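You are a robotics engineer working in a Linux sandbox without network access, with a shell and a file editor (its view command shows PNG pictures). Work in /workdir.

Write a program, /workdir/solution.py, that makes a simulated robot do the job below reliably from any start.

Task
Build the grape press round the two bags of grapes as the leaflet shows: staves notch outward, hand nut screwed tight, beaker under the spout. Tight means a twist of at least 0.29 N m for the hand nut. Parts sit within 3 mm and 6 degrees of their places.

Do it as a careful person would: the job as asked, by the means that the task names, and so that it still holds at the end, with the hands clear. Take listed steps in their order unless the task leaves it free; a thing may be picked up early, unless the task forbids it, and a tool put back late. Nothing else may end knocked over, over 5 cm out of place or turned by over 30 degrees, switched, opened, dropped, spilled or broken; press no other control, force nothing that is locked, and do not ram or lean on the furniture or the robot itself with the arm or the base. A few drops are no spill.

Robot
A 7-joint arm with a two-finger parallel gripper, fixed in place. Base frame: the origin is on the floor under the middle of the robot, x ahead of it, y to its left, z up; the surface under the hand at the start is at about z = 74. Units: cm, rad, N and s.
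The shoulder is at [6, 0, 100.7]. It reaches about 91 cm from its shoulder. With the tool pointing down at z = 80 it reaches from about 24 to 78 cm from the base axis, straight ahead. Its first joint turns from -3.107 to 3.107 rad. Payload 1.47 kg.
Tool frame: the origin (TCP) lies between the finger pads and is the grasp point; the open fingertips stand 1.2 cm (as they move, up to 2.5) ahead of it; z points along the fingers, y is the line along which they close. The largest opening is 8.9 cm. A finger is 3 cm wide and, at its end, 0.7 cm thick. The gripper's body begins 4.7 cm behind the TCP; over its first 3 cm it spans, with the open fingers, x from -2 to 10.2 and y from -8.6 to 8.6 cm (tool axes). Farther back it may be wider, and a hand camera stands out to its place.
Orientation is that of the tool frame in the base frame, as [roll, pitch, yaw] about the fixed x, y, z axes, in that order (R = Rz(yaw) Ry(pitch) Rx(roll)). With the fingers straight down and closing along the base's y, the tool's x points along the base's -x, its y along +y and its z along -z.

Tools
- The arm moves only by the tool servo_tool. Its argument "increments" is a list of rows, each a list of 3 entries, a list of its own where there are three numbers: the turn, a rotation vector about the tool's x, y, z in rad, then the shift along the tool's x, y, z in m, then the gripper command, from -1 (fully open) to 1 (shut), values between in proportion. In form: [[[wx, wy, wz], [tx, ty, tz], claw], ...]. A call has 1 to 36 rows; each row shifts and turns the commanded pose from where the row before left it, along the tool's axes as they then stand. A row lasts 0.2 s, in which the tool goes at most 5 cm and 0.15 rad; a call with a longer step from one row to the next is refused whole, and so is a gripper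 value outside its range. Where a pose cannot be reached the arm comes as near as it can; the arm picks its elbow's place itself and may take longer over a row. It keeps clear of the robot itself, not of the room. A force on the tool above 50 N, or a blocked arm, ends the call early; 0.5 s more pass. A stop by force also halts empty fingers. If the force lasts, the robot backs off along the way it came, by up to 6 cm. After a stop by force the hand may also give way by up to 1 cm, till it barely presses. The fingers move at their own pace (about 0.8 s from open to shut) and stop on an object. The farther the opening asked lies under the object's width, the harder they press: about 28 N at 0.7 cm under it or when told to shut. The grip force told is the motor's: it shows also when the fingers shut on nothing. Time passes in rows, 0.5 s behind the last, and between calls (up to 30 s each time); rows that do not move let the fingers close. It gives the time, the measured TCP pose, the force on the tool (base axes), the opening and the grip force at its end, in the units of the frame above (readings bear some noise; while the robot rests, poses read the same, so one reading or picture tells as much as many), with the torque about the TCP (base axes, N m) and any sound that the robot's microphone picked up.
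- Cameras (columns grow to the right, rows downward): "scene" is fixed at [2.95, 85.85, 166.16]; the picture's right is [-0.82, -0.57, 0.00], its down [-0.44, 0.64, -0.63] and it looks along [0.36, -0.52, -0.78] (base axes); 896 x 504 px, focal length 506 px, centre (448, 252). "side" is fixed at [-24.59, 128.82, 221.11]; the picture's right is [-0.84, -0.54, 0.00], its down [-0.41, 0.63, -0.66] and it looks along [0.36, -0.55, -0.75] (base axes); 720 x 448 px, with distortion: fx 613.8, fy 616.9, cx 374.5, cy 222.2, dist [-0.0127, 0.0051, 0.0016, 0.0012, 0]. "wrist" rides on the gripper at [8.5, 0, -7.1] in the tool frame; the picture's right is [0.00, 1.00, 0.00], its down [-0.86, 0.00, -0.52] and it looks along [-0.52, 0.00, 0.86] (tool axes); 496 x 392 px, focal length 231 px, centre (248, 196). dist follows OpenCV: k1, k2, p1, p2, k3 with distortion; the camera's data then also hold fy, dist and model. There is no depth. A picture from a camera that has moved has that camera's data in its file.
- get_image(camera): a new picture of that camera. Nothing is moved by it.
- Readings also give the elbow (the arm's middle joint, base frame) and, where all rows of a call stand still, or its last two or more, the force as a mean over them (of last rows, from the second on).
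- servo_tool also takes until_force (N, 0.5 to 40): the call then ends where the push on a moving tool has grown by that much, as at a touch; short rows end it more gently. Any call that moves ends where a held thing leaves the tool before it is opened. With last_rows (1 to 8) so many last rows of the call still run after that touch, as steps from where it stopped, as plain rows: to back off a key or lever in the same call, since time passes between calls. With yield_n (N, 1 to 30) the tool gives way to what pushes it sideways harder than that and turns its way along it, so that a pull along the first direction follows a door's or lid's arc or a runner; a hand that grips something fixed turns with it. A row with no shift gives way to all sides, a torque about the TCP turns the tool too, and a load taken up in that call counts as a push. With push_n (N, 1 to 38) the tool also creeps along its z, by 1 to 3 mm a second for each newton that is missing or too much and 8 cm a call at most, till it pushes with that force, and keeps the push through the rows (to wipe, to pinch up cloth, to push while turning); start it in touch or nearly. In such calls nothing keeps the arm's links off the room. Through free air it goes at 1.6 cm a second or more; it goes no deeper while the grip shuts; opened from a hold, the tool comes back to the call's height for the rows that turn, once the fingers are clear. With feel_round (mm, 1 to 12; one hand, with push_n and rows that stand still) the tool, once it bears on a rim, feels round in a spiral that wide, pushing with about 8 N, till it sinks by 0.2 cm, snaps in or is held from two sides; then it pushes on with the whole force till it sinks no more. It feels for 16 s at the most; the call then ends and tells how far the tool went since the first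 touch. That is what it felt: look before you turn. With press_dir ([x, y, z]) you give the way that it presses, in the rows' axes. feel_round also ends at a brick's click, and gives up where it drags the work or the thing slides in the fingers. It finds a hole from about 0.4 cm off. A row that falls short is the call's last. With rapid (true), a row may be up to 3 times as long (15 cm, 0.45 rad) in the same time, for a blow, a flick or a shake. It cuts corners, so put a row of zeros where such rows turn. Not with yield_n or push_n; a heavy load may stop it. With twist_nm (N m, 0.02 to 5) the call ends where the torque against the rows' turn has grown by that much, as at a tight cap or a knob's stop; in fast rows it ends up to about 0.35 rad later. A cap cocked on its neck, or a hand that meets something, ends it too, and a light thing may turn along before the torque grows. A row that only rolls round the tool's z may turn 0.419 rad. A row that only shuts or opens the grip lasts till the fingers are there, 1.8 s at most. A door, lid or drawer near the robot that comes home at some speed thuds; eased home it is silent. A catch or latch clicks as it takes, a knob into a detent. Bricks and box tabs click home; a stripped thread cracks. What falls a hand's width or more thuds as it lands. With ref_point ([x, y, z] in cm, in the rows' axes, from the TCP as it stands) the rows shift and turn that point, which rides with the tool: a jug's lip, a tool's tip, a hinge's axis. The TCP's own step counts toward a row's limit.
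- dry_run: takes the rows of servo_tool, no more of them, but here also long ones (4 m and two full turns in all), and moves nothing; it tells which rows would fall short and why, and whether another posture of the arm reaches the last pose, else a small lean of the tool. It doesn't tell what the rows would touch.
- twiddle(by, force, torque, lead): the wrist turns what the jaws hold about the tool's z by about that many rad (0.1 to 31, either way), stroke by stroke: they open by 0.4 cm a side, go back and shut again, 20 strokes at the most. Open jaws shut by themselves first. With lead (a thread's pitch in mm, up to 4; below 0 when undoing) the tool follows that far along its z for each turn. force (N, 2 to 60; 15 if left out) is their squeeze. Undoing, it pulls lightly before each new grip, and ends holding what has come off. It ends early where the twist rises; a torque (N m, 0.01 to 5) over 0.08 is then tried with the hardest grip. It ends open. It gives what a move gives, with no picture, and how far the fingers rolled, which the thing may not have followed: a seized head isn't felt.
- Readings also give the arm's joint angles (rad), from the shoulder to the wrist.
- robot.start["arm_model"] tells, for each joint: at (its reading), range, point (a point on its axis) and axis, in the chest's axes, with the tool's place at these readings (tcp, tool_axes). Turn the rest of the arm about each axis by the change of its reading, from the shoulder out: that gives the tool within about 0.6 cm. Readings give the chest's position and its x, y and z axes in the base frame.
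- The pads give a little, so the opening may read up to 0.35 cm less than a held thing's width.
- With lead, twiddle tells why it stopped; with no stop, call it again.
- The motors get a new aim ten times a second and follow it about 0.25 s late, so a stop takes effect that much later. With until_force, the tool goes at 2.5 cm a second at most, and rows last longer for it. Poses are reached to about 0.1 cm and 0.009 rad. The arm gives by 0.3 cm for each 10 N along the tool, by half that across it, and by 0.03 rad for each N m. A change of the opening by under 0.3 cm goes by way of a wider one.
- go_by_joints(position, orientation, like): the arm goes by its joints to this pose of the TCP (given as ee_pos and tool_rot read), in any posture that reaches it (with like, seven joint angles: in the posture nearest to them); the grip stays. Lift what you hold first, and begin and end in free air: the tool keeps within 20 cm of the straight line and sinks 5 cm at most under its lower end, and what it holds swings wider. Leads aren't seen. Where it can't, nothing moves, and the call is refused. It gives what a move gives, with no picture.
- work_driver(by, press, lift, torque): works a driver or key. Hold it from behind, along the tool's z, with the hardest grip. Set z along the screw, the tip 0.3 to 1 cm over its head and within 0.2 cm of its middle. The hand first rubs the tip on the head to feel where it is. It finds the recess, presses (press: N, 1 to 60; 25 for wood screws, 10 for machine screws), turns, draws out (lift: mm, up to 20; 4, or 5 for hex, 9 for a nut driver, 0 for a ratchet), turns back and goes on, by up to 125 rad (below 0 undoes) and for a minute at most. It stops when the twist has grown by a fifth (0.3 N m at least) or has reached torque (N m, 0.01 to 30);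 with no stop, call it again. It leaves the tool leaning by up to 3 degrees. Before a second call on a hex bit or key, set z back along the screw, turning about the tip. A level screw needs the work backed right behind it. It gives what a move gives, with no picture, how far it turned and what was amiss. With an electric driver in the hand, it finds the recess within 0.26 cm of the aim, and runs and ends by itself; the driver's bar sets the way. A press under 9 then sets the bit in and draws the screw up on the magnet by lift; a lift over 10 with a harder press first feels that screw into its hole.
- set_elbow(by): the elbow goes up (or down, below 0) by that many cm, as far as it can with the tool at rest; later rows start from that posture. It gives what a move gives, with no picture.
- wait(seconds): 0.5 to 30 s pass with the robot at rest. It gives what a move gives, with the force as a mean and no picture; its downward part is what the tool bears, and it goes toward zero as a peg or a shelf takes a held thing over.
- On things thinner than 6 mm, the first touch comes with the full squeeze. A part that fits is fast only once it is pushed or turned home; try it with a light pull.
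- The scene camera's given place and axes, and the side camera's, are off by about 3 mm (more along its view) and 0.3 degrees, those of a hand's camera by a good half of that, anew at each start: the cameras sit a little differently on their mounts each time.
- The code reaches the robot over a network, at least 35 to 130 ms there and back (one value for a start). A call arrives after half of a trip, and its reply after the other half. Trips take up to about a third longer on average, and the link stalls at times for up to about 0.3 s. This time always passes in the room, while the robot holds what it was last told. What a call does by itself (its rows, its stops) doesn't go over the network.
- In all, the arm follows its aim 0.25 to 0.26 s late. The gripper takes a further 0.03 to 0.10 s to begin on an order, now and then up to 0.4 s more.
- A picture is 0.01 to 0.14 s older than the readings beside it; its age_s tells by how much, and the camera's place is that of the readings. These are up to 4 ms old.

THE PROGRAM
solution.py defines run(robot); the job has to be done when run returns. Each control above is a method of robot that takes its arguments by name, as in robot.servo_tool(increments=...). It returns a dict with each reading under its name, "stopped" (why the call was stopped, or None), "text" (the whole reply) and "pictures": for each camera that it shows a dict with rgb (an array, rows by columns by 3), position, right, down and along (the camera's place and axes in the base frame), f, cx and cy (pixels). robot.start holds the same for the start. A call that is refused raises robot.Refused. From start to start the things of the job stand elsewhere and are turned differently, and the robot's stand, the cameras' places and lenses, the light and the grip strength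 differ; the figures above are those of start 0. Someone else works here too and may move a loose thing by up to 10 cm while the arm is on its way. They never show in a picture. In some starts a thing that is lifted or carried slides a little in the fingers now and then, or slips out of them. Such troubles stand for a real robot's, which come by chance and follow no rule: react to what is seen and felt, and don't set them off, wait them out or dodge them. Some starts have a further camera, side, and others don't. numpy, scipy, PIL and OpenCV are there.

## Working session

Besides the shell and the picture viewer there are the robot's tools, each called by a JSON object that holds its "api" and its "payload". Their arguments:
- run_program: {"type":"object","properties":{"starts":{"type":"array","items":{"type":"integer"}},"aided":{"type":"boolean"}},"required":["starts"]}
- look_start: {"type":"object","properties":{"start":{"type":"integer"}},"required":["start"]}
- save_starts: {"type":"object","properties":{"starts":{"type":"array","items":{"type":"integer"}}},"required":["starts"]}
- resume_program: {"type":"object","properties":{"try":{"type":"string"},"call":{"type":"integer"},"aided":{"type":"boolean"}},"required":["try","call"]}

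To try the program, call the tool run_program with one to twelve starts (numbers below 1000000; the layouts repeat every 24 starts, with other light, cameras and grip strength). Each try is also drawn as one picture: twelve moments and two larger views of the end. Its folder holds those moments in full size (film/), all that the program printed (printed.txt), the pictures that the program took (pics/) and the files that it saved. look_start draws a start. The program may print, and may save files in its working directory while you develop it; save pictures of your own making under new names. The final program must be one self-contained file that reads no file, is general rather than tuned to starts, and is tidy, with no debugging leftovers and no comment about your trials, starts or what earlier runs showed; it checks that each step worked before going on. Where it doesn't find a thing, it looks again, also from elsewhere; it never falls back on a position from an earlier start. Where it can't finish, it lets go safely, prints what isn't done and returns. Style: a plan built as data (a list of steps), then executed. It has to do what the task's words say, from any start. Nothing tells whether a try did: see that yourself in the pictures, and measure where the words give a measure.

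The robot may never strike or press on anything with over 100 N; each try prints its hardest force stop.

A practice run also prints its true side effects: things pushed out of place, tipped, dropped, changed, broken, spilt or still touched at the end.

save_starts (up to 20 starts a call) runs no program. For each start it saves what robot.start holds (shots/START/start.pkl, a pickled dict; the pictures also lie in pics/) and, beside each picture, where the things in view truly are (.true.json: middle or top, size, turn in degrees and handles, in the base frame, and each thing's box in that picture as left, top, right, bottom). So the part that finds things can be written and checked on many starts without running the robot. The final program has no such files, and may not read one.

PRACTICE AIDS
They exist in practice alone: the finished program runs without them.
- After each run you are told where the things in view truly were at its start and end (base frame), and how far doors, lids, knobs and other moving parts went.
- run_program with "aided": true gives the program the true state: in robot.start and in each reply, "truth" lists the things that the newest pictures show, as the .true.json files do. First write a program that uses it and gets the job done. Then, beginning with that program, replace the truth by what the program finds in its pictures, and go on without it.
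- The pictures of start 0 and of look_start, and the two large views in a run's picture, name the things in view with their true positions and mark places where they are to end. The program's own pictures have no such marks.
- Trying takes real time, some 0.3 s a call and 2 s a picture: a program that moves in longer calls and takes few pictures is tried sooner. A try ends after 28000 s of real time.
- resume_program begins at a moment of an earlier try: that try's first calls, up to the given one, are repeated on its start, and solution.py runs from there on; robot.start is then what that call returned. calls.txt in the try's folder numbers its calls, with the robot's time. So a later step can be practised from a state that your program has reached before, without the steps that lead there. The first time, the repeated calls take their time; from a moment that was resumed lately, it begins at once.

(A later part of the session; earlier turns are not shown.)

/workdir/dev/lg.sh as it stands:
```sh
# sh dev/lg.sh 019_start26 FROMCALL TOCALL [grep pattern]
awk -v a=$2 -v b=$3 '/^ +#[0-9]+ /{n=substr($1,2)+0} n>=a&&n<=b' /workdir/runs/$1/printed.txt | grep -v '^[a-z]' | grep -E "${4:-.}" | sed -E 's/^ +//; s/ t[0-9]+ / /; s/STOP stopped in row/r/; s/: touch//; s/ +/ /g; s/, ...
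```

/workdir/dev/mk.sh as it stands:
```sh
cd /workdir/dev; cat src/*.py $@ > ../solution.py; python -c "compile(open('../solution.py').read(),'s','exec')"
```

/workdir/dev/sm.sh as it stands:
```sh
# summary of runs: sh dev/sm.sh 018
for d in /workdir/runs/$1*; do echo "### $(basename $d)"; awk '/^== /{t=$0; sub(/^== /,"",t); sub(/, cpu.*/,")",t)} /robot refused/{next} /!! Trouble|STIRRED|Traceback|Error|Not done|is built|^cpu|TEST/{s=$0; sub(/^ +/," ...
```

```bash
cd /workdir/dev; sh lg.sh 027_start77 165 318 "==|grip|put|examine|found|Trouble|held" | head -50; sh lg.sh 027_start77 513 560 | head -50;
```

```text
examine stave: [-0.05 -5.45 7.18] u2,2 y-0.5 trust 0.67 lead 10 moved [0.9 0.01] each [0.73 0.53]
== stave 2 /1 (call 165)
examine stave: [-15.91 -12.46 1.10] u0,0 y6.2 trust 0.54 lead 10 moved [0.06 0.01] each [0.54 0.52]
grip stave w 0.9 [-15.14 -12.38 9.28] u-257,-28v y-173.8 tip [0.13 0. 5.79] cost 0.43 way [[0.0, 0.0, 4.5], [0.0, 0.0, 2.7]]
held: change [-0.01, 0.001, 0.047, 0.0, 0.001, -0.006] 0.569210291141255 [-15.91 -12.46 8.52] u2,-2 y6.7
put stave [3.85 -3.85 7.20] u-0,0 y45.0
#181 go_by L[3.89 -3.89 20.52] u-0,-0 y44.9 F[ 0. -0.3 -0.2] o0.0 STOP the held thing left the tool {'heard': 'thud, thud'}
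!! Trouble the part slipped out of the fingers
== stave 2 /2 (call 182)
found stave [-6.34 -12.82 0.63] u900,-366 y68.4 0.64
examine stave: [-6.39 -12.84 0.52] u900,-362 y-111.2 trust 0.61 lead 2 moved [0.13 3.13] each [0.63 0.58]
examine stave: [-6.40 -12.84 0.52] u900,-361 y-111.1 trust 0.60 lead 3 moved [0.01 0. ] each [0.62 0.57]
grip stave w 3.4 [-1.18 -15.08 4.51] u4,54v y-21.0 tip [-0. -0.11 5.84] cost 3.96 way [[0.0, 0.0, 4.0]]
held: change [-0.014, 0.001, 0.047, -0.001, -0.014, 0.0] 0.5440568313360162 [-6.37 -12.83 9.02] u904,-360 y-111.0
put stave [26.00 -8.00 1.10] u0,0 y82.0
!! Trouble the robot refused: it found no way there; nothing moved
held: change [-0.371, -0.009, 0.109, 0.003, 0.04, 0.001] 0.5701344627027788 [25.79 -7.99 5.77] u39,-4 y82.2
held: change [0.015, -0.001, -0.011, 0.001, 0.007, 0.0] 0.6070587804294242 [25.99 -7.97 6.12] u4,-1 y82.2
held: change [-0.001, -0.001, -0.018, 0.0, -0.006, -0.001] 0.5946810299236246 [26.07 -7.98 4.10] u-2,-1 y82.2
== stave 2 /3 (call 245)
examine stave: [26.29 -8.16 7.24] u-119,84v y-86.8 trust 0.09 lead 0 moved [6.36 3.06] each [0.08 0.08]
!! Trouble the stave is not where it was
== stave 2 /4 (call 250)
found stave [25.42 -7.83 1.55] u-988,153 y-98.8 0.63
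examine stave: [25.47 -7.85 1.55] u-988,152 y81.3 trust 0.67 lead 10 moved [0.05 3.14] each [0.8 0.48]
examine stave: [25.46 -7.85 1.55] u-988,151 y81.3 trust 0.67 lead 10 moved [0.01 0. ] each [0.8 0.5]
grip stave w 3.4 [20.97 -7.16 4.05] u256,-39v y171.3 tip [-0. -0.11 3.91] cost 3.64 way [[0.0, 0.0, 4.0]]
held: change [-0.004, -0.012, -0.031, 0.001, 0.002, -0.007] 0.831077224904832 [25.36 -7.76 8.97] u-990,143 y81.8
put stave [26.00 -8.00 1.10] u0,0 y108.9
held: change [-0.087, 0.006, 0.151, -0.001, -0.001, 0.003] 0.6576179223007731 [25.83 -8.00 6.02] u-1,1 y109.0
held: change [0.009, 0.002, -0.014, 0.0, 0.001, 0.0] 0.6536039014048611 [25.97 -7.93 4.07] u0,2 y109.0
== stave 2 /5 (call 291)
examine stave: [26.02 -7.95 1.10] u0,0 y110.5 trust 0.67 lead 10 moved [0.1 0.02] each [0.63 0.69]
grip stave w 0.9 [25.75 -7.22 9.28] u91,-242v y110.5 tip [0.13 0. 5.79] cost 0.43 way [[0.0, 0.0, 4.0]]
held: change [-0.009, -0.012, 0.014, 0.008, -0.021, -0.002] 0.7292725958457401 [26.01 -8.27 8.52] u4,24 y110.0
put stave [3.85 -3.85 7.20] u-0,0 y45.0
held: change [-0.008, -0.015, -0.016, -0.001, 0.009, -0.002] 0.7017941264628802 [3.84 -3.83 17.75] u-4,-1 y45.2
held: change [0.011, -0.011, 0.002, -0.0, -0.002, -0.003] 0.6032358820897284 [3.84 -3.84 9.69] u-3,-0 y44.9
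== stave 2 /6 (call 314)
examine stave: [3.75 -3.84 7.22] u10,2 y45.4 trust 0.64 lead 10 moved [0.74 0.01] each [0.49 0.68]
== stave 3 /1 (call 318)
p141 examine stave: [-3.90 -3.80 7.21] u9,-1 y-45.1 trust 0.69 lead 10 moved [0.81 0.01] each [0.74 0.54]
== hoop /1 (call 513)
#514 go_by T[-33.59 -3.02 11.83] u-223,507v y-168.2 F[ 0.5 1. -0.2] o1.18 
p142 #516 go_by T[-33.53 -2.99 15.31] u-221,504v y-168.3 F[ 0.4 0.3 -0.1] o1.18 
#517 go_by T[-29.15 3.17 15.51] u-552,47v y97.0 F[ 0.5 -0.1 0.3] o1.18 
#518 go_by T[-29.21 3.12 11.76] u-550,46v y97.1 F[-0.2 -0.1 -0.2] o1.18 
p143 examine hoop: [-35.56 3.18 1.10] u0,0 y-151.4 trust 0.69 lead 0 moved [0.12 0. ] each [0.69 0.69]
grip hoop w 0.28 [-36.21 -2.74 4.20] u-480,141v y163.6 tip [4.27 4.02 0.99] cost 1.03 way [[0.0, 0.0, 4.0]]
#520 servo3 T[-29.21 3.13 11.81] u-550,46v y97.1 F[-0.1 -0.1 0.7] o1.91 
#521 go_by T[-34.04 -3.38 11.40] u-478,143v y163.8 F[0.2 0.1 0.3] o1.91 
#522 go_by T[-34.06 -3.36 8.07] u-479,139v y163.6 F[-0.6 -0.8 0.1] o1.91 
p144 #524 servo10 u6 T[-36.24 -2.80 4.28] u-478,141v y163.6 F[0.3 0.1 0.4] o1.91 
#525 servo3 T[-36.24 -2.80 4.29] u-478,141v y163.6 F[-0.1 0.5 0.3] o0.35 
#526 servo9 u14 L[-35.54 3.17 4.89] u1,3 y-151.4 F[-0.1 -0.1 -1.7] o0.35 
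#527 go_by L[-35.57 3.16 8.49] u1,3 y-151.4 F[-0.7 -0.1 -1.1] o0.35 
#528 go_by L[-35.57 3.17 8.50] u1,3 y-151.4 F[ 0.5 -0.5 -0.5] o0.35 
p145 held: change [0.031, -0.006, 0.016, 0.006, -0.002, -0.004] 0.6793026998985948 [-35.64 3.17 8.48] u-0,6 y-151.0
put hoop [28.00 -8.00 1.10] u0,0 y173.3
#530 go_by L[-35.90 3.33 27.89] u84,-46 y-151.0 F[ 0. -0.5 -1.2] o0.35 
#531 go_by L[28.01 -8.05 27.54] u-1,-1 y-6.6 F[-0.9 -0.1 -1.9] o0.38 
#532 go_by L[28.00 -8.01 6.15] u1,1 y-6.8 F[ 0.6 0.3 -1.5] o0.33 
p146 held: change [-0.0, -0.011, 0.04, 0.005, -0.005, 0.006] 0.704756568863181 [28.01 -7.99 6.07] u-2,-7 y-7.0
#534 servo4 u6 L[28.07 -7.95 4.08] u1,3 y-6.5 F[ 0.3 0.1 -2.2] o0.33 
p147 held: change [-0.003, 0.01, 0.033, -0.001, -0.004, -0.003] 0.7445342744805735 [28.06 -7.97 4.06] u5,1 y-6.4
#536 servo1 u10 L[27.97 -8.05 3.98] u2,-1 y-6.8 F[ 0.6 0.5 -1.4] o0.33 
#537 servo25 u8 L[27.93 -7.90 1.06] u5,-2 y-6.8 F[-0.7 0.1 0.1] o0.33 r 23 
#538 servo3 T[31.89 -3.43 4.30] u305,-410v y-51.7 F[ 0.4 -0.1 -1.1] o0.71 
#539 servo8 u14 T[31.94 -3.30 8.28] u305,-410v y-51.7 F[-0.5 0. -0.8] o0.71 
#540 servo3 u14 T[31.84 -3.42 9.24] u305,-410v y-51.7 F[0.2 0.9 0.5] o0.71 
== hoop /2 (call 540)
#541 go_by T[31.90 -3.46 11.43] u307,-408v y-51.7 F[ 0. -0.7 1. ] o0.71 
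#542 go_by T[24.47 -10.78 12.75] u262,277v y141.7 F[-0.2 -0.4 1.1] o0.71 
p148 #544 go_by T[32.08 -9.91 12.76] u-319,209v y52.3 F[ 0.3 -0.2 0. ] o0.71 
p149 examine hoop: [27.91 -7.86 1.10] u0,0 y-6.7 trust 0.62 lead 0 moved [0.06 0.01] each [0.64 0.6 ]
grip hoop w 1.12 [20.23 -6.96 3.83] u-0,-0v y173.3 tip [7.73 0. 0.24] cost 1.67 way [[0.0, 0.0, 4.0]]
#546 servo3 T[32.09 -9.91 12.76] u-325,205v y52.5 F[-0.8 -0.6 0.4] o2.68 
#547 go_by T[20.17 -6.98 11.02] u-2,-1v y173.5 F[-0.6 -0.6 0.3] o2.68 
#548 go_by T[20.23 -6.99 8.32] u-0,-4v y173.4 F[-0.7 -0.8 1. ] o2.68 
p150 #550 servo9 u6 T[20.22 -6.92 3.80] u-0,-2v y173.3 F[ 0.2 -0.4 -0.3] o2.68 
#551 servo3 T[20.24 -6.97 3.80] u-2,-1v y173.3 F[-0.3 0.6 1.2] o1.21 
#552 servo8 u14 L[27.89 -7.80 5.18] u0,-0 y173.4 F[-0.2 0.1 -0.2] o0.0 
#553 servo3 T[20.21 -6.93 7.89] u-2,-1v y173.3 F[-0.2 0.4 0.2] o1.38 
!! Trouble the part slipped out of the fingers
== hoop /3 (call 553)
#554 servo1 u14 T[20.21 -6.92 7.89] u-2,-1v y173.3 F[ 0.8 0. -1.1] o1.38 
#555 go_by T[20.21 -6.96 11.03] u-2,-0v y173.3 F[ 0.3 -0.4 -0.5] o1.38 
#556 go_by T[13.41 -15.37 20.16] u205,324v y-141.2 F[ 0.8 0.3 -0.5] o1.38 
p151 #558 go_by T[20.04 -9.90 25.28] u-73,233v y-49.1 F[ 0.7 -0.5 -0.3] o1.38 
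p152 #560 go_by T[30.68 -9.91 20.10] u-349,143v y-3.5 F[-0.5 0.3 -0.4] o1.38 
```

```bash
cd /workdir/dev; export OMP_NUM_THREADS=1 OPENBLAS_NUM_THREADS=1; python mock.py 27 2>&1 | tail -3; sh mk.sh debug.py tumble.py
```

```text
start 27
The press is built and the hand nut is tight.
27 calls 456 cpu 50
```

{"api": "run_program", "payload": {"starts": [24,25,26,29], "aided": true}}

```text
start 24: the program ran to its end; ended at 441 s after 261 calls; force stops 0; side effects: none; picture: runs/028_start24/film.png
truly, at the start (base frame, cm): juice beaker middle [40.4, 12.5, 77.4], turned -86.0 degrees; bag of grapes middle [59.0, 12.5, 78.0], turned -157.0 degrees; half round plate middle [24.6, -11.5, 75.3], turned 124.0 degrees; press block middle [55.1, -12.4, 76.2], turned -10.0 degrees; bag of grapes middle [62.3, -3.2, 76.9], turned -124.0 degrees; half round plate middle [40.4, -6.7, 76.4], turned -56.0 degrees; press block middle [31.9, 23.4, 75.1], turned -165.0 degrees; basket stave middle [32.3, 70.5, 79.7], turned -94.0 degrees; basket stave middle [31.9, 64.3, 79.7], turned -94.0 degrees; basket stave middle [31.5, 58.1, 79.7], turned -94.0 degrees; basket stave middle [31.0, 51.9, 79.7], turned -94.0 degrees; basket stave middle [38.5, 70.1, 79.7], turned -94.0 degrees; basket stave middle [38.1, 63.9, 79.7], turned -94.0 degrees; basket stave middle [37.6, 57.7, 79.7], turned -94.0 degrees; basket stave middle [37.2, 51.5, 79.7], turned -94.0 degrees; basket hoop middle [53.2, 69.5, 75.9], turned 56.0 degrees
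truly, at the end (base frame, cm): juice beaker middle [40.4, 12.5, 77.4], turned -86.0 degrees; bag of grapes middle [59.0, 12.5, 78.0], turned -157.0 degrees; half round plate middle [24.6, -11.5, 75.3], turned 124.0 degrees; press block middle [55.1, -12.4, 76.2], turned -10.0 degrees; bag of grapes middle [62.3, -3.2, 76.9], turned -124.0 degrees; half round plate middle [38.4, -5.3, 76.4], turned 140.0 degrees; press block middle [31.9, 23.4, 75.1], turned -165.0 degrees; basket stave middle [32.3, 70.5, 79.7], turned -94.0 degrees; basket stave middle [31.9, 64.3, 79.7], turned -94.0 degrees; basket stave middle [31.5, 58.1, 79.7], turned -94.0 degrees; basket stave middle [31.0, 51.9, 79.7], turned -94.0 degrees; basket stave middle [38.5, 70.1, 79.7], turned -94.0 degrees; basket stave middle [38.1, 63.9, 79.7], turned -94.0 degrees; basket stave middle [37.6, 57.7, 79.7], turned -94.0 degrees; basket stave middle [37.2, 51.5, 79.7], turned -94.0 degrees; basket hoop middle [53.2, 69.5, 75.9], turned 56.0 degrees

start 25: the program ran to its end; ended at 525 s after 289 calls; force stops 0; side effects: none; picture: runs/028_start25/film.png
truly, at the start (base frame, cm): juice beaker middle [27.3, -27.3, 77.4], turned 108.0 degrees; bag of grapes middle [28.9, -40.1, 78.0], turned -57.0 degrees; half round plate middle [36.8, -21.0, 76.4], turned 122.0 degrees; press block middle [48.4, -38.2, 75.1], turned 60.0 degrees; bag of grapes middle [35.2, -51.9, 77.6], turned 112.0 degrees; half round plate middle [12.9, -39.0, 75.3], turned -178.0 degrees; press block middle [25.2, -12.2, 75.1], turned 21.0 degrees; basket stave middle [71.9, 27.8, 79.7], turned -140.0 degrees; basket stave middle [67.1, 23.8, 79.7], turned -140.0 degrees; basket stave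 middle [62.4, 19.8, 79.7], turned -140.0 degrees; basket stave middle [57.6, 15.9, 79.7], turned -140.0 degrees; basket stave middle [75.8, 23.0, 79.7], turned -140.0 degrees; basket stave middle [71.1, 19.1, 79.7], turned -140.0 degrees; basket stave middle [66.3, 15.1, 79.7], turned -140.0 degrees; basket stave middle [61.6, 11.1, 79.7], turned -140.0 degrees; basket hoop middle [80.6, 9.9, 75.9], turned 32.0 degrees
truly, at the end (base frame, cm): juice beaker middle [27.3, -27.3, 77.4], turned 108.0 degrees; bag of grapes middle [28.9, -40.1, 78.0], turned -57.0 degrees; half round plate middle [37.7, -33.9, 76.4], turned 148.0 degrees; press block middle [48.4, -38.2, 75.1], turned 60.0 degrees; bag of grapes middle [35.2, -51.9, 77.6], turned 112.0 degrees; half round plate middle [15.2, -39.8, 75.3], turned -146.0 degrees; press block middle [25.2, -12.2, 75.1], turned 21.0 degrees; basket stave middle [71.9, 27.8, 79.7], turned -140.0 degrees; basket stave middle [67.1, 23.8, 79.7], turned -140.0 degrees; basket stave middle [62.4, 19.8, 79.7], turned -140.0 degrees; basket stave middle [57.6, 15.9, 79.7], turned -140.0 degrees; basket stave middle [75.8, 23.0, 79.7], turned -140.0 degrees; basket stave middle [71.1, 19.1, 79.7], turned -140.0 degrees; basket stave middle [66.3, 15.1, 79.7], turned -140.0 degrees; basket stave middle [61.6, 11.1, 79.7], turned -140.0 degrees; basket hoop middle [80.6, 9.9, 75.9], turned 32.0 degrees

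start 26: the program ran to its end; ended at 449 s after 232 calls; force stops 0; side effects: none; picture: runs/028_start26/film.png
truly, at the start (base frame, cm): juice beaker middle [54.3, -3.6, 76.3], turned 76.0 degrees; bag of grapes middle [59.1, 30.1, 78.0], turned 52.0 degrees; half round plate middle [46.1, 54.3, 75.3], turned 148.0 degrees; press block middle [29.9, 30.6, 75.1], turned -48.0 degrees; bag of grapes middle [55.0, 15.1, 78.0], turned -5.0 degrees; half round plate middle [76.0, 25.3, 75.3], turned 135.0 degrees; press block middle [43.8, 25.8, 76.2], turned -25.0 degrees; basket stave middle [-1.9, 62.6, 79.7], turned -44.0 degrees; basket stave middle [2.6, 58.3, 79.7], turned -44.0 degrees; basket stave middle [7.1, 54.0, 79.7], turned -44.0 degrees; basket stave middle [11.5, 49.7, 79.7], turned -44.0 degrees; basket stave middle [2.5, 67.1, 79.7], turned -44.0 degrees; basket stave middle [6.9, 62.8, 79.7], turned -44.0 degrees; basket stave middle [11.4, 58.5, 79.7], turned -44.0 degrees; basket stave middle [15.8, 54.2, 79.7], turned -44.0 degrees; basket hoop middle [19.1, 75.4, 75.9], turned 127.0 degrees
truly, at the end (base frame, cm): juice beaker middle [54.3, -3.6, 76.3], turned 76.0 degrees; bag of grapes middle [59.1, 30.1, 78.0], turned 52.0 degrees; half round plate middle [51.4, 14.5, 76.4], turned 30.0 degrees; press block middle [29.9, 30.6, 75.1], turned -48.0 degrees; bag of grapes middle [63.6, 18.3, 78.0], turned -5.0 degrees; half round plate middle [76.0, 25.3, 75.3], turned 135.0 degrees; press block middle [43.8, 25.8, 76.2], turned -25.0 degrees; basket stave middle [-1.9, 62.6, 79.7], turned -44.0 degrees; basket stave middle [2.6, 58.3, 79.7], turned -44.0 degrees; basket stave middle [7.1, 54.0, 79.7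], turned -44.0 degrees; basket stave middle [11.5, 49.7, 79.7], turned -44.0 degrees; basket stave middle [2.5, 67.1, 79.7], turned -44.0 degrees; basket stave middle [6.9, 62.8, 79.7], turned -44.0 degrees; basket stave middle [11.4, 58.5, 79.7], turned -44.0 degrees; basket stave middle [15.8, 54.2, 79.7], turned -44.0 degrees; basket hoop middle [19.1, 75.4, 75.9], turned 127.0 degrees

start 29: the program ran to its end; ended at 503 s after 287 calls; force stops 0; side effects: none; picture: runs/028_start29/film.png
truly, at the start (base frame, cm): juice beaker middle [40.3, 9.5, 77.4], turned -71.0 degrees; bag of grapes middle [67.8, -2.2, 76.9], turned 17.0 degrees; half round plate middle [53.9, 7.0, 76.4], turned -90.0 degrees; press block middle [59.8, -3.8, 76.2], turned 95.0 degrees; bag of grapes middle [53.2, -15.2, 76.9], turned 19.0 degrees; half round plate middle [53.9, -5.4, 76.4], turned -90.0 degrees; press block middle [66.6, -10.3, 75.1], turned -110.0 degrees; basket stave middle [36.7, 67.1, 79.7], turned -83.0 degrees; basket stave middle [37.5, 61.0, 79.7], turned -83.0 degrees; basket stave middle [38.2, 54.8, 79.7], turned -83.0 degrees; basket stave middle [38.9, 48.7, 79.7], turned -83.0 degrees; basket stave middle [42.9, 67.9, 79.7], turned -83.0 degrees; basket stave middle [43.6, 61.7, 79.7], turned -83.0 degrees; basket stave middle [44.3, 55.5, 79.7], turned -83.0 degrees; basket stave middle [45.1, 49.4, 79.7], turned -83.0 degrees; basket hoop middle [54.5, 68.4, 75.9], turned 119.0 degrees
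truly, at the end (base frame, cm): juice beaker middle [40.3, 9.5, 77.4], turned -71.0 degrees; bag of grapes middle [67.8, -2.2, 76.9], turned 17.0 degrees; half round plate middle [53.9, 7.0, 76.4], turned -90.0 degrees; press block middle [59.8, -3.8, 76.2], turned 95.0 degrees; bag of grapes middle [53.2, -15.2, 76.9], turned 19.0 degrees; half round plate middle [49.8, -5.1, 76.4], turned -34.0 degrees; press block middle [66.6, -10.3, 75.1], turned -110.0 degrees; basket stave middle [36.7, 67.1, 79.7], turned -83.0 degrees; basket stave middle [37.5, 61.0, 79.7], turned -83.0 degrees; basket stave middle [38.2, 54.8, 79.7], turned -83.0 degrees; basket stave middle [38.9, 48.7, 79.7], turned -83.0 degrees; basket stave middle [42.9, 67.9, 79.7], turned -83.0 degrees; basket stave middle [43.6, 61.7, 79.7], turned -83.0 degrees; basket stave middle [44.3, 55.5, 79.7], turned -83.0 degrees; basket stave middle [45.1, 49.4, 79.7], turned -83.0 degrees; basket hoop middle [54.5, 68.4, 75.9], turned 119.0 degrees
```

```bash
cd /workdir/dev; sh sm.sh 028
```

```text
### 028_start24
    found staves 8
    found hand nut [37.34 6.49 1.12] u-0,0 y145.7 0.7
    found beaker [20.28 -6.13 1.12] u-0,0 y99.7 0.66
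    found bag [20.38 12.44 1.11] u-0,0 y-67.6 0.66
    found block [9.37 -14.60 0.01] u-0,0 y105.2 0.65
    found block [45.23 8.54 1.12] u-0,0 y-100.5 0.65
    found washer [52.64 -7.17 0.02] u-0,0 y91.9 0.64
    found disc [19.49 -15.36 1.12] u-0,0 y90.1 0.63
    found half plate [39.60 -6.32 1.12] u-0,0 y34.9 0.61
    found hoop [-36.66 6.67 1.11] u-0,0 y145.9 0.56
    found half plate [44.20 -21.86 0.02] u-0,0 y-145.6 0.54
    found bag [36.04 15.72 0.01] u-0,0 y-35.2 0.52
  : TEST tumble half plate [-0.01  0.94  0.34]
  : the half plate is not where it was
    found half plate [40.03 -5.94 3.49] u-368,532v y34.7 0.76
  : TEST lies [0.   0.65 0.76]
  half plate back 0 /14 (call 103): stopped in row 9: the force on the tool changed by as much as was asked
  half plate back 0 /16 (call 139): TEST result True
  half plate back 0 /16 (call 139): TEST tumble hand nut [0.93 0.09 0.34]
  half plate back 0 /16 (call 139): the hand nut is not where it was
    found hand nut [26.66 4.29 3.72] u0,-0v y-146.7 0.68
  half plate back 0 /16 (call 139): TEST lies [-0.  0.  1.]
  hand nut back 1 /15 (call 252): TEST result True
  hand nut back 1 /15 (call 252): The press is built and the hand nut is tight.
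  hand nut back 1 /15 (call 252): cpu 87
### 028_start25
    found staves 8
    found disc [3.30 -14.58 -0.01] u-0,-0 y134.6 0.84
    found block [25.59 14.73 -0.00] u0,-0 y-164.5 0.79
    found beaker [32.80 -7.85 1.09] u-0,-0 y139.1 0.79
    found hand nut [15.13 -15.44 -0.01] u-0,-0 y-158.9 0.77
    found half plate [21.51 -5.55 1.10] u-0,-0 y-102.9 0.74
    found block [23.63 -19.97 -0.01] u-0,-0 y155.9 0.7
    found bag [40.74 2.37 1.10] u-0,-0 y76.1 0.69
    found hoop [-31.22 3.40 1.10] u0,-0 y167.0 0.69
    found washer [51.34 -19.36 -0.14] u-181,141 y130.3 0.68
    found bag [44.70 14.61 0.77] u-22,155 y-113.5 0.64
    found half plate [51.19 -9.88 -0.01] u-0,-0 y-43.3 0.59
  : TEST tumble half plate [-0.41 -0.91 -0.  ]
  : the half plate sits askew in the fingers
  : TEST tumble half plate [-0.01  0.94  0.34]
  : TEST lies [0.18 0.89 0.42]
  half plate back 0 /13 (call 80): the half plate has moved
  half plate back 0 /14 (call 89): the half plate is not where it was
    found half plate [50.03 -8.22 2.37] u124,635v y-11.0 0.69
  half plate back 0 /16 (call 141): TEST result True
  half plate back 0 /16 (call 141): TEST tumble hand nut [0.93 0.09 0.34]
  half plate back 0 /16 (call 141): the hand nut is not where it was
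    found hand nut [11.51 13.37 2.59] u-0,0v y36.9 0.79
  half plate back 0 /16 (call 141): TEST lies [0. 0. 1.]
  hand nut back 1 /16 (call 280): TEST result True
  hand nut back 1 /16 (call 280): The press is built and the hand nut is tight.
  hand nut back 1 /16 (call 280): cpu 109
### 028_start26
    found staves 8
    found bag [28.33 6.53 1.11] u0,-0 y96.6 0.72
    found bag [35.93 -6.84 1.11] u0,-0 y40.4 0.68
    found disc [46.55 -0.75 0.74] u220,-3 y57.4 0.65
    found block [20.53 -7.22 1.11] u0,0 y-159.9 0.64
    found block [7.25 -13.72 0.01] u0,1 y177.2 0.61
    found beaker [48.66 -20.43 0.00] u0,-0 y26.5 0.6
    found half plate [1.99 14.71 0.01] u0,-0 y-167.5 0.57
    found hoop [-32.07 10.36 1.11] u0,-0 y172.4 0.55
    found washer [48.10 -7.51 0.01] u-1,1 y48.6 0.61
    found hand nut [30.21 -18.44 0.99] u61,-699 y172.7 0.51
    found half plate [43.64 15.37 0.01] u-0,-0 y-179.8 0.51
  : TEST tumble half plate [-0.01  0.94 -0.34]
  : the half plate is not where it was
  : STIRRED bag [35.93 -6.84 1.11] u0,-0 y40.4
    found half plate [30.87 -12.13 1.11] u0,0 y83.9 0.69
    found bag [39.74 1.50 1.11] u0,-0 y41.3 0.64
  : TEST tumble half plate [-0.01  0.94  0.34]
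  : TEST lies [-0.02  0.92  0.38]
  half plate back 0 /14 (call 130): there is no free way
     x2
  half plate back 0 /16 (call 131): the fingers missed the half plate
  half plate back 0 /17 (call 143): the half plate is not where it was
    found half plate [34.91 -9.74 1.11] u0,-0 y88.6 0.67
  half plate back 0 /19 (call 189): TEST result True
  half plate back 0 /19 (call 189): TEST lies [-0.15  0.65 -0.74]
  hand nut back 1 /14 (call 224): TEST result True
  hand nut back 1 /14 (call 224): The press is built and the hand nut is tight.
  hand nut back 1 /14 (call 224): cpu 268
### 028_start29
    found staves 8
    found disc [0.10 -15.42 0.02] u-0,0 y86.7 0.85
    found washer [11.05 -13.14 0.02] u-0,0 y97.9 0.8
    found block [36.58 8.25 1.12] u-0,0 y-175.0 0.8
    found beaker [23.26 -11.23 1.12] u-0,0 y99.0 0.77
    found half plate [25.78 2.16 1.12] u-0,0 y0.1 0.75
    found hand nut [41.20 -12.54 1.12] u-0,0 y60.4 0.72
    found half plate [38.17 2.16 1.12] u-0,0 y0.1 0.7
    found hoop [-35.62 3.04 1.11] u-0,0 y-151.6 0.68
    found bag [35.00 16.25 0.02] u-0,0 y104.7 0.67
    found bag [48.09 1.61 0.02] u-0,0 y109.9 0.54
    found block [43.06 15.03 0.02] u-0,0 y159.7 0.66
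  : TEST tumble half plate [ 0.07  1.   -0.  ]
  : TEST tumble half plate [0.16 0.47 0.87]
  : TEST lies [-0.    0.65  0.76]
  half plate back 0 /13 (call 95): the part slipped out of the fingers
    found half plate [33.16 -0.66 3.06] u977,-214 y77.6 0.76
  half plate back 0 /15 (call 150): TEST result True
  half plate back 0 /15 (call 150): TEST tumble hand nut [0.63 0.7  0.34]
  half plate back 0 /15 (call 150): the part slipped out of the fingers
    found hand nut [43.25 -13.95 1.12] u-0,0 y72.0 0.81
  half plate back 0 /15 (call 150): TEST tumble hand nut [0.84 0.43 0.34]
  half plate back 0 /15 (call 150): the hand nut is not where it was
    found hand nut [47.57 -11.42 2.62] u0,-0v y73.3 0.76
  half plate back 0 /15 (call 150): TEST lies [-0.    0.03  1.  ]
  hand nut back 1 /15 (call 279): TEST result True
  hand nut back 1 /15 (call 279): The press is built and the hand nut is tight.
  hand nut back 1 /15 (call 279): cpu 119
```

```bash
cd /workdir/dev; awk '/^== half plate back 0 \/13/,/^== half plate back 0 \/18/' ../runs/028_start26/printed.txt | grep -v "PIC" | cut -c1-200| sed -E 's/ +/ /g' | tail -42; grep "^==" ../runs/028_start26/printed.txt
```

```text
 #119 servo4 t213 L[28.95 -19.27 12.92] u-825,397 y89.4 F[ 0.5 0. -0.2] o1.2 
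 #120 servo4 t215 L[28.71 -16.94 13.59] u-633,279 y97.2 F[ 0. 0.3 -0.2] o1.2 
 #121 servo4 t216 L[30.45 -13.36 15.23] u-460,20 y93.7 F[-0.4 0.3 -1. ] o1.2 
 #122 servo4 t218 L[34.73 -9.61 18.07] u-404,-298 y84.1 F[ 0. -0.8 1.1] o1.2 
 #123 go_by t219 L[34.70 -9.68 7.61] u-401,-298 y84.2 F[ 0.2 0.4 -1. ] o1.2 
 held: change [-0.025, -0.003, -0.015, -0.002, 0.004, 0.007] 0.5853822854338506 [34.67 -9.71 7.63] u-400,-291 y83.9
 #125 servo4 u6 t220 L[34.66 -9.62 5.66] u-405,-296 y84.0 F[-0.7 0.1 -0.6] o1.2 
 held: change [0.029, 0.002, -0.002, -0.0, -0.001, -0.0] 0.7418768640731073 [34.68 -9.60 5.67] u-405,-296 y84.1
 #127 servo1 u10 t221 L[34.69 -9.59 5.59] u-407,-295 y84.1 F[ 0.1 0.3 -0.4] o1.2 
 #128 servo25 u8 t227 L[34.56 -9.62 2.40] u-398,-297 y83.9 F[0.3 0.3 0.9] o1.23 STOP stopped in row 25: touch 
 #129 servo3 t228 T[37.96 -6.83 5.55] u-859,453v y69.1 F[ 0.5 -0.7 -1. ] o1.49 
 #130 servo9 u14 t231 T[41.83 -8.74 6.54] u-859,455v y69.0 F[-0.7 -0.7 0.3] o1.49 
== half plate back 0 /14 (call 130, cpu 94)
 !! Trouble there is no free way
half plate back 0: there is no free way
== half plate back 0 /15 (call 130, cpu 172)
 #131 servo6 u14 t262 T[41.85 -8.75 9.62] u-859,453v y69.1 F[ 0.6 -0.4 -0.2] o1.49 
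 !! Trouble there is no free way
half plate back 0: there is no free way
== half plate back 0 /16 (call 131, cpu 250)
 #132 servo6 u14 t294 T[41.75 -8.86 12.67] u-859,453v y69.1 F[ 0. -0.7 -0.8] o1.49 
 #133 go_by t304 T[30.93 -8.50 20.94] u-1,2v y152.6 F[-0.2 0.1 0.5] o1.49 
 #135 go_by t307 T[36.21 -13.95 14.40] u-150,351v y18.1 F[0.8 0.2 0. ] o1.49 
 examine half plate: [34.50 -9.25 2.58] u-328,-244 y86.4 trust 0.34 lead 0 moved [0.42 0.12] each [0.46 0.21]
 grip half plate w 1.2 [33.22 -10.20 6.15] u328,244v y86.4 tip [0. 0. 1.42] cost 0.42 way [[0.0, 0.0, 4.0]]
 #137 servo3 t309 T[36.20 -13.92 14.41] u-152,350v y18.3 F[-0.6 -0.2 0.5] o2.82 
 #138 go_by t311 T[31.71 -11.33 11.83] u331,240v y86.3 F[-0.8 -0.3 0.1] o2.82 
 #139 go_by t312 T[31.72 -11.26 10.22] u331,239v y86.1 F[0.7 0.2 0. ] o2.82 
 #141 servo9 u6 t314 T[33.25 -10.16 6.28] u319,246v y86.4 F[-0.1 0.1 -0.2] o2.82 
 #142 servo3 t316 T[33.22 -10.11 6.32] u318,247v y86.5 F[ 0.1 -0.4 2.4] o0.01 
 #143 servo3 t318 T[33.21 -10.16 6.25] u318,247v y86.5 F[-0.1 1.8 -0.5] o2.8 
 !! Trouble the fingers missed the half plate
half plate back 0: the fingers missed the half plate
== half plate back 0 /17 (call 143, cpu 259)
 #144 servo9 u14 t320 T[31.70 -11.24 10.32] u329,242v y86.6 F[ 0.4 -0.8 -0.2] o2.8 
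 #145 go_by t321 T[31.69 -11.23 11.81] u327,243v y86.6 F[ 0.7 -0.2 -0.5] o2.8 
 #146 go_by t322 T[29.31 -10.05 14.61] u370,82v y107.7 F[-0.1 0.5 -0.7] o2.8 
 #148 go_by t324 T[36.28 -13.53 14.75] u-148,352v y18.2 F[-0.6 -0.1 0.3] o2.8 
 examine half plate: [34.88 -9.75 1.76] u-167,-204 y92.0 trust 0.33 lead 0 moved [1.04 0.21] each [0.39 0.26]
 !! Trouble the half plate is not where it was
half plate back 0: the half plate is not where it was
== half plate back 0 /18 (call 149, cpu 259)
== half plate back 0 /13 (call 96, cpu 90)
== half plate back 0 /14 (call 130, cpu 94)
== half plate back 0 /15 (call 130, cpu 172)
== half plate back 0 /16 (call 131, cpu 250)
== half plate back 0 /17 (call 143, cpu 259)
== half plate back 0 /18 (call 149, cpu 259)
== half plate back 0 /19 (call 189, cpu 264)
== hand nut back 1 /13 (call 199, cpu 266)
== hand nut back 1 /14 (call 224, cpu 268)
```

```bash
cd /workdir/dev; sh mk.sh debug.py
```

```text
(no output)
```

{"api": "run_program", "payload": {"starts": [94,99,78,79,80,81,82,83], "aided": true}}

```text
start 94: the program ran to its end; ended at 1120 s after 625 calls; force stops 0; side effects: none; picture: runs/029_start94/film.png
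truly, at the start (base frame, cm): juice beaker middle [28.8, -55.6, 77.4], turned -17.0 degrees; bag of grapes middle [28.9, -28.8, 78.0], turned -126.0 degrees; half round plate middle [32.9, -38.7, 76.4], turned -132.0 degrees; press block middle [31.9, -17.8, 75.1], turned 37.0 degrees; bag of grapes middle [13.0, -53.2, 77.1], turned -166.0 degrees; half round plate middle [24.6, -47.9, 76.4], turned -132.0 degrees; press block middle [43.3, -52.1, 75.1], turned 34.0 degrees; basket stave middle [65.8, 16.8, 79.7], turned -115.0 degrees; basket stave middle [63.1, 11.2, 79.7], turned -115.0 degrees; basket stave middle [60.4, 5.6, 79.7], turned -115.0 degrees; basket stave middle [57.8, 0.0, 79.7], turned -115.0 degrees; basket stave middle [71.4, 14.2, 79.7], turned -115.0 degrees; basket stave middle [68.7, 8.6, 79.7], turned -115.0 degrees; basket stave middle [66.0, 3.0, 79.7], turned -115.0 degrees; basket stave middle [63.4, -2.6, 79.7], turned -115.0 degrees; basket hoop middle [76.9, -4.0, 75.9], turned 46.0 degrees
truly, at the end (base frame, cm): juice beaker middle [44.4, -28.4, 77.5], turned -70.0 degrees; bag of grapes middle [54.5, -22.3, 84.1], turned -134.0 degrees; half round plate middle [54.7, -22.4, 88.3], turned -135.0 degrees; press block middle [51.4, -21.6, 90.7], turned 135.0 degrees; bag of grapes middle [50.7, -18.4, 84.1], turned 44.0 degrees; half round plate middle [50.6, -18.4, 88.3], turned 45.0 degrees; press block middle [53.9, -18.9, 90.7], turned 135.0 degrees; basket stave middle [52.5, -14.8, 85.8], turned 180.0 degrees; basket stave middle [58.0, -20.3, 85.8], turned 90.0 degrees; basket stave middle [48.7, -24.2, 85.8], turned -45.0 degrees; basket stave middle [48.7, -16.5, 85.8], turned -135.0 degrees; basket stave middle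 [56.4, -16.4, 85.8], turned 135.0 degrees; basket stave middle [56.4, -24.2, 85.8], turned 45.0 degrees; basket stave middle [52.5, -25.8, 85.8], turned 0.0 degrees; basket stave middle [47.1, -20.3, 85.8], turned -90.0 degrees; basket hoop middle [52.6, -20.3, 89.2], turned -135.0 degrees

start 99: the program ran to its end; ended at 1176 s after 672 calls; force stops 0; side effects: none; picture: runs/029_start99/film.png
truly, at the start (base frame, cm): juice beaker middle [41.1, -21.5, 77.4], turned 170.0 degrees; bag of grapes middle [64.0, -0.5, 78.0], turned 31.0 degrees; half round plate middle [57.0, -25.5, 75.3], turned -168.0 degrees; press block middle [37.4, 9.0, 75.1], turned 162.0 degrees; bag of grapes middle [68.5, -13.6, 78.0], turned -70.0 degrees; half round plate middle [58.9, -15.4, 76.4], turned -90.0 degrees; press block middle [72.2, 10.7, 75.1], turned -98.0 degrees; basket stave middle [40.4, 59.6, 79.7], turned -91.0 degrees; basket stave middle [40.2, 53.4, 79.7], turned -91.0 degrees; basket stave middle [40.1, 47.2, 79.7], turned -91.0 degrees; basket stave middle [40.0, 41.0, 79.7], turned -91.0 degrees; basket stave middle [46.6, 59.5, 79.7], turned -91.0 degrees; basket stave middle [46.4, 53.3, 79.7], turned -91.0 degrees; basket stave middle [46.3, 47.1, 79.7], turned -91.0 degrees; basket stave middle [46.1, 40.9, 79.7], turned -91.0 degrees; basket hoop middle [62.5, 59.9, 75.8], turned 118.0 degrees
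truly, at the end (base frame, cm): juice beaker middle [56.6, 11.3, 77.5], turned 125.0 degrees; bag of grapes middle [59.2, 22.7, 84.1], turned -89.0 degrees; half round plate middle [53.8, 22.8, 88.3], turned 89.0 degrees; press block middle [56.5, 24.7, 90.7], turned 180.0 degrees; bag of grapes middle [53.7, 22.8, 84.1], turned 89.0 degrees; half round plate middle [59.5, 22.8, 88.3], turned -90.0 degrees; press block middle [56.5, 21.0, 90.7], turned 180.0 degrees; basket stave middle [52.6, 26.6, 85.8], turned -135.0 degrees; basket stave middle [60.3, 26.7, 85.8], turned 135.0 degrees; basket stave middle [60.4, 19.0, 85.8], turned 45.0 degrees; basket stave middle [52.7, 19.0, 85.8], turned -45.0 degrees; basket stave middle [56.5, 28.3, 85.8], turned -180.0 degrees; basket stave middle [62.0, 22.8, 85.8], turned 90.0 degrees; basket stave middle [56.5, 17.4, 85.8], turned 0.0 degrees; basket stave middle [51.1, 22.8, 85.8], turned -90.0 degrees; basket hoop middle [56.5, 22.9, 89.2], turned 90.0 degrees

start 78: the program ran to its end; ended at 1139 s after 623 calls; force stops 0; side effects: none; picture: runs/029_start78/film.png
truly, at the start (base frame, cm): juice beaker middle [10.8, -33.8, 76.8], turned -15.0 degrees; bag of grapes middle [38.3, -60.0, 76.9], turned 94.0 degrees; half round plate middle [28.3, -22.3, 75.3], turned -54.0 degrees; press block middle [19.9, -49.4, 76.2], turned -163.0 degrees; bag of grapes middle [49.2, -42.4, 76.9], turned -122.0 degrees; half round plate middle [14.8, -57.6, 75.8], turned 159.0 degrees; press block middle [6.4, -49.9, 75.1], turned 103.0 degrees; basket stave middle [64.5, 14.5, 79.7], turned -131.0 degrees; basket stave middle [60.4, 9.9, 79.7], turned -131.0 degrees; basket stave middle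 [56.3, 5.2, 79.7], turned -131.0 degrees; basket stave middle [52.3, 0.5, 79.7], turned -131.0 degrees; basket stave middle [69.2, 10.4, 79.7], turned -131.0 degrees; basket stave middle [65.1, 5.8, 79.7], turned -131.0 degrees; basket stave middle [61.0, 1.1, 79.7], turned -131.0 degrees; basket stave middle [56.9, -3.5, 79.7], turned -131.0 degrees; basket hoop middle [67.7, -8.5, 75.9], turned 33.0 degrees
truly, at the end (base frame, cm): juice beaker middle [41.0, -31.9, 77.5], turned -94.0 degrees; bag of grapes middle [47.1, -21.9, 84.1], turned 47.0 degrees; half round plate middle [51.2, -25.8, 88.3], turned -135.0 degrees; press block middle [47.7, -25.1, 90.7], turned -46.0 degrees; bag of grapes middle [50.9, -25.8, 84.1], turned -134.0 degrees; half round plate middle [47.1, -21.9, 88.3], turned 44.0 degrees; press block middle [50.4, -22.5, 90.7], turned -45.0 degrees; basket stave middle [49.0, -18.4, 85.8], turned 180.0 degrees; basket stave middle [54.5, -23.9, 85.8], turned 90.0 degrees; basket stave middle [49.0, -29.3, 85.8], turned 0.0 degrees; basket stave middle [43.6, -23.8, 85.8], turned -90.0 degrees; basket stave middle [52.8, -20.0, 85.8], turned 135.0 degrees; basket stave middle [52.9, -27.7, 85.8], turned 45.0 degrees; basket stave middle [45.1, -27.7, 85.8], turned -45.0 degrees; basket stave middle [45.1, -20.0, 85.8], turned -135.0 degrees; basket hoop middle [49.1, -23.9, 89.2], turned 45.0 degrees

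start 79: the program ran to its end; ended at 1190 s after 639 calls; force stops 0; side effects: none; picture: runs/029_start79/film.png
truly, at the start (base frame, cm): juice beaker middle [23.6, -58.4, 76.8], turned -91.0 degrees; bag of grapes middle [36.8, -33.4, 78.0], turned 31.0 degrees; half round plate middle [55.0, -43.5, 75.3], turned 30.0 degrees; press block middle [30.8, -64.6, 75.1], turned -32.0 degrees; bag of grapes middle [38.1, -43.9, 78.0], turned -141.0 degrees; half round plate middle [11.3, -50.5, 75.3], turned -179.0 degrees; press block middle [38.4, -59.0, 76.2], turned 65.0 degrees; basket stave middle [71.7, 9.7, 79.7], turned -136.0 degrees; basket stave middle [67.3, 5.4, 79.7], turned -136.0 degrees; basket stave middle [62.8, 1.1, 79.7], turned -136.0 degrees; basket stave middle [58.3, -3.2, 79.7], turned -136.0 degrees; basket stave middle [76.0, 5.3, 79.7], turned -136.0 degrees; basket stave middle [71.6, 0.9, 79.7], turned -136.0 degrees; basket stave middle [67.1, -3.4, 79.7], turned -136.0 degrees; basket stave middle [62.6, -7.7, 79.7], turned -136.0 degrees; basket hoop middle [74.4, -16.2, 75.9], turned 143.0 degrees
truly, at the end (base frame, cm): juice beaker middle [48.0, -31.8, 77.5], turned -76.0 degrees; bag of grapes middle [58.0, -25.8, 84.1], turned -136.0 degrees; half round plate middle [58.1, -25.9, 88.3], turned -135.0 degrees; press block middle [57.4, -22.6, 90.7], turned 135.0 degrees; bag of grapes middle [54.3, -21.9, 84.1], turned 46.0 degrees; half round plate middle [54.2, -21.9, 88.3], turned 45.0 degrees; press block middle [54.9, -25.1, 90.7], turned 135.0 degrees; basket stave middle [56.1, -18.4, 85.8], turned 180.0 degrees; basket stave middle [61.5, -23.9, 85.8], turned 90.0 degrees; basket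 stave middle [56.1, -29.3, 85.8], turned 0.0 degrees; basket stave middle [50.6, -23.8, 85.8], turned -90.0 degrees; basket stave middle [59.9, -20.0, 85.8], turned 135.0 degrees; basket stave middle [59.9, -27.7, 85.8], turned 45.0 degrees; basket stave middle [52.2, -27.7, 85.8], turned -45.0 degrees; basket stave middle [52.2, -20.0, 85.8], turned -135.0 degrees; basket hoop middle [56.1, -23.9, 89.2], turned -135.0 degrees

start 80: the program ran to its end; ended at 1179 s after 611 calls; force stops 0; side effects: none; picture: runs/029_start80/film.png
truly, at the start (base frame, cm): juice beaker middle [37.4, -23.5, 76.3], turned 125.0 degrees; bag of grapes middle [65.7, 11.4, 76.9], turned 102.0 degrees; half round plate middle [53.9, 2.0, 76.4], turned -90.0 degrees; press block middle [66.6, -11.6, 75.1], turned 92.0 degrees; bag of grapes middle [55.4, -21.1, 76.9], turned 170.0 degrees; half round plate middle [47.2, 1.8, 76.4], turned -93.0 degrees; press block middle [37.3, 14.1, 75.1], turned -167.0 degrees; basket stave middle [37.8, 64.4, 79.7], turned -87.0 degrees; basket stave middle [38.1, 58.2, 79.7], turned -87.0 degrees; basket stave middle [38.5, 52.0, 79.7], turned -87.0 degrees; basket stave middle [38.9, 45.8, 79.7], turned -87.0 degrees; basket stave middle [43.9, 64.7, 79.7], turned -87.0 degrees; basket stave middle [44.3, 58.6, 79.7], turned -87.0 degrees; basket stave middle [44.7, 52.4, 79.7], turned -87.0 degrees; basket stave middle [45.1, 46.2, 79.7], turned -87.0 degrees; basket hoop middle [62.2, 59.9, 75.9], turned -74.0 degrees
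truly, at the end (base frame, cm): juice beaker middle [51.5, 16.4, 77.5], turned 92.0 degrees; bag of grapes middle [54.2, 27.9, 84.1], turned -91.0 degrees; half round plate middle [54.5, 27.8, 88.3], turned -90.0 degrees; press block middle [51.5, 29.8, 90.7], turned 180.0 degrees; bag of grapes middle [48.8, 27.9, 84.1], turned 91.0 degrees; half round plate middle [48.7, 27.8, 88.3], turned 90.0 degrees; press block middle [51.5, 26.1, 90.7], turned -180.0 degrees; basket stave middle [47.6, 31.7, 85.8], turned -135.0 degrees; basket stave middle [55.4, 31.7, 85.8], turned 135.0 degrees; basket stave middle [55.4, 24.0, 85.8], turned 45.0 degrees; basket stave middle [47.7, 24.0, 85.8], turned -45.0 degrees; basket stave middle [51.5, 33.3, 85.8], turned -180.0 degrees; basket stave middle [57.0, 27.8, 85.8], turned 90.0 degrees; basket stave middle [51.5, 22.4, 85.8], turned 0.0 degrees; basket stave middle [46.1, 27.8, 85.8], turned -90.0 degrees; basket hoop middle [51.6, 27.8, 89.2], turned -90.0 degrees

start 81: the program ran to its end; ended at 1230 s after 657 calls; force stops 0; side effects: none; picture: runs/029_start81/film.png
truly, at the start (base frame, cm): juice beaker middle [33.9, -36.1, 77.4], turned 0.0 degrees; bag of grapes middle [45.1, -27.9, 76.7], turned -39.0 degrees; half round plate middle [25.3, -20.9, 76.4], turned -128.0 degrees; press block middle [26.0, -10.6, 75.1], turned -161.0 degrees; bag of grapes middle [40.3, -49.4, 76.9], turned 136.0 degrees; half round plate middle [22.2, -40.6, 76.4], turned 0.0 degrees; press block middle [44.7, -39.8, 76.0], turned 141.0 degrees; basket stave middle [70.1, 24.1, 79.7], turned -141.0 degrees; basket stave middle [65.3, 20.2, 79.7], turned -141.0 degrees; basket stave middle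 [60.5, 16.3, 79.7], turned -141.0 degrees; basket stave middle [55.7, 12.4, 79.7], turned -141.0 degrees; basket stave middle [74.0, 19.3, 79.7], turned -141.0 degrees; basket stave middle [69.2, 15.4, 79.7], turned -141.0 degrees; basket stave middle [64.4, 11.5, 79.7], turned -141.0 degrees; basket stave middle [59.6, 7.6, 79.7], turned -141.0 degrees; basket hoop middle [71.1, -2.2, 75.9], turned 37.0 degrees
truly, at the end (base frame, cm): juice beaker middle [44.4, -21.4, 77.5], turned -69.0 degrees; bag of grapes middle [54.5, -15.2, 84.1], turned -134.0 degrees; half round plate middle [54.6, -15.3, 88.3], turned -135.0 degrees; press block middle [54.0, -11.8, 90.7], turned -45.0 degrees; bag of grapes middle [50.7, -11.3, 84.1], turned 46.0 degrees; half round plate middle [50.6, -11.3, 88.3], turned 45.0 degrees; press block middle [51.3, -14.6, 90.7], turned 135.0 degrees; basket stave middle [52.5, -7.8, 85.8], turned 180.0 degrees; basket stave middle [58.0, -13.2, 85.8], turned 90.0 degrees; basket stave middle [52.5, -18.7, 85.8], turned 0.0 degrees; basket stave middle [47.1, -13.2, 85.8], turned -90.0 degrees; basket stave middle [56.4, -9.4, 85.8], turned 135.0 degrees; basket stave middle [56.4, -17.1, 85.8], turned 45.0 degrees; basket stave middle [48.7, -17.1, 85.8], turned -45.0 degrees; basket stave middle [48.7, -9.4, 85.8], turned -135.0 degrees; basket hoop middle [52.6, -13.2, 89.2], turned 45.0 degrees

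start 82: the program ran to its end; ended at 1444 s after 802 calls; force stops 0; side effects: none; picture: runs/029_start82/film.png
truly, at the start (base frame, cm): juice beaker middle [31.9, -26.6, 76.3], turned -46.0 degrees; bag of grapes middle [18.6, -58.7, 76.9], turned -30.0 degrees; half round plate middle [42.9, -65.5, 75.3], turned 63.0 degrees; press block middle [46.4, -38.9, 75.1], turned -41.0 degrees; bag of grapes middle [60.1, -45.7, 76.9], turned 45.0 degrees; half round plate middle [21.0, -45.8, 76.4], turned -113.0 degrees; press block middle [27.1, -53.7, 76.2], turned -135.0 degrees; basket stave middle [74.4, 8.0, 79.7], turned -129.0 degrees; basket stave middle [70.5, 3.2, 79.7], turned -129.0 degrees; basket stave middle [66.6, -1.7, 79.7], turned -129.0 degrees; basket stave middle [62.8, -6.5, 79.7], turned -129.0 degrees; basket stave middle [79.2, 4.1, 79.7], turned -129.0 degrees; basket stave middle [75.4, -0.7, 79.7], turned -129.0 degrees; basket stave middle [71.5, -5.6, 79.7], turned -129.0 degrees; basket stave middle [67.6, -10.4, 79.7], turned -129.0 degrees; basket hoop middle [91.1, -2.4, 75.9], turned 58.0 degrees
truly, at the end (base frame, cm): juice beaker middle [51.5, -35.5, 77.5], turned -120.0 degrees; bag of grapes middle [57.8, -25.5, 84.1], turned 46.0 degrees; half round plate middle [57.6, -25.4, 88.3], turned 45.0 degrees; press block middle [58.4, -28.6, 90.7], turned 135.0 degrees; bag of grapes middle [61.5, -29.4, 84.1], turned -138.0 degrees; half round plate middle [61.7, -29.5, 88.3], turned -135.0 degrees; press block middle [60.9, -26.1, 90.7], turned -45.0 degrees; basket stave middle [59.6, -21.9, 85.8], turned 180.0 degrees; basket stave middle [65.1, -27.4, 85.8], turned 90.0 degrees; basket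 stave middle [59.6, -32.8, 85.8], turned 0.0 degrees; basket stave middle [54.2, -27.4, 85.8], turned -90.0 degrees; basket stave middle [63.5, -23.5, 85.8], turned 135.0 degrees; basket stave middle [63.5, -31.3, 85.8], turned 45.0 degrees; basket stave middle [55.7, -31.2, 85.8], turned -45.0 degrees; basket stave middle [55.8, -23.5, 85.8], turned -135.0 degrees; basket hoop middle [59.6, -27.3, 89.2], turned 45.0 degrees

start 83: the program ran to its end; ended at 1109 s after 614 calls; force stops 0; side effects: none; picture: runs/029_start83/film.png
truly, at the start (base frame, cm): juice beaker middle [62.7, 7.4, 76.9], turned 23.0 degrees; bag of grapes middle [32.5, 23.4, 76.9], turned 24.0 degrees; half round plate middle [77.8, 25.2, 75.3], turned -47.0 degrees; press block middle [23.9, 30.3, 75.1], turned -20.0 degrees; bag of grapes middle [60.5, 32.7, 78.0], turned 154.0 degrees; half round plate middle [59.8, 17.4, 76.4], turned -126.0 degrees; press block middle [71.9, 31.1, 75.7], turned -153.0 degrees; basket stave middle [-1.1, 59.0, 79.7], turned -34.0 degrees; basket stave middle [4.0, 55.5, 79.7], turned -34.0 degrees; basket stave middle [9.1, 52.0, 79.7], turned -34.0 degrees; basket stave middle [14.3, 48.6, 79.7], turned -34.0 degrees; basket stave middle [2.3, 64.1, 79.7], turned -34.0 degrees; basket stave middle [7.5, 60.6, 79.7], turned -34.0 degrees; basket stave middle [12.6, 57.2, 79.7], turned -34.0 degrees; basket stave middle [17.7, 53.7, 79.7], turned -34.0 degrees; basket hoop middle [22.8, 66.3, 75.9], turned -29.0 degrees
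truly, at the end (base frame, cm): juice beaker middle [42.5, 37.5, 77.5], turned 42.0 degrees; bag of grapes middle [36.4, 47.4, 84.1], turned -43.0 degrees; half round plate middle [32.6, 43.4, 88.3], turned 135.0 degrees; press block middle [35.8, 44.1, 90.7], turned 49.0 degrees; bag of grapes middle [32.5, 43.6, 84.1], turned 134.0 degrees; half round plate middle [36.5, 47.5, 88.3], turned -45.0 degrees; press block middle [33.2, 46.8, 90.7], turned -135.0 degrees; basket stave middle [29.0, 45.5, 85.8], turned -90.0 degrees; basket stave middle [34.5, 50.9, 85.8], turned 180.0 degrees; basket stave middle [39.9, 45.5, 85.8], turned 90.0 degrees; basket stave middle [34.5, 40.0, 85.8], turned 0.0 degrees; basket stave middle [30.6, 49.3, 85.8], turned -135.0 degrees; basket stave middle [38.3, 49.3, 85.8], turned 135.0 degrees; basket stave middle [38.3, 41.6, 85.8], turned 45.0 degrees; basket stave middle [30.6, 41.6, 85.8], turned -45.0 degrees; basket hoop middle [34.4, 45.4, 89.2], turned 135.0 degrees
```

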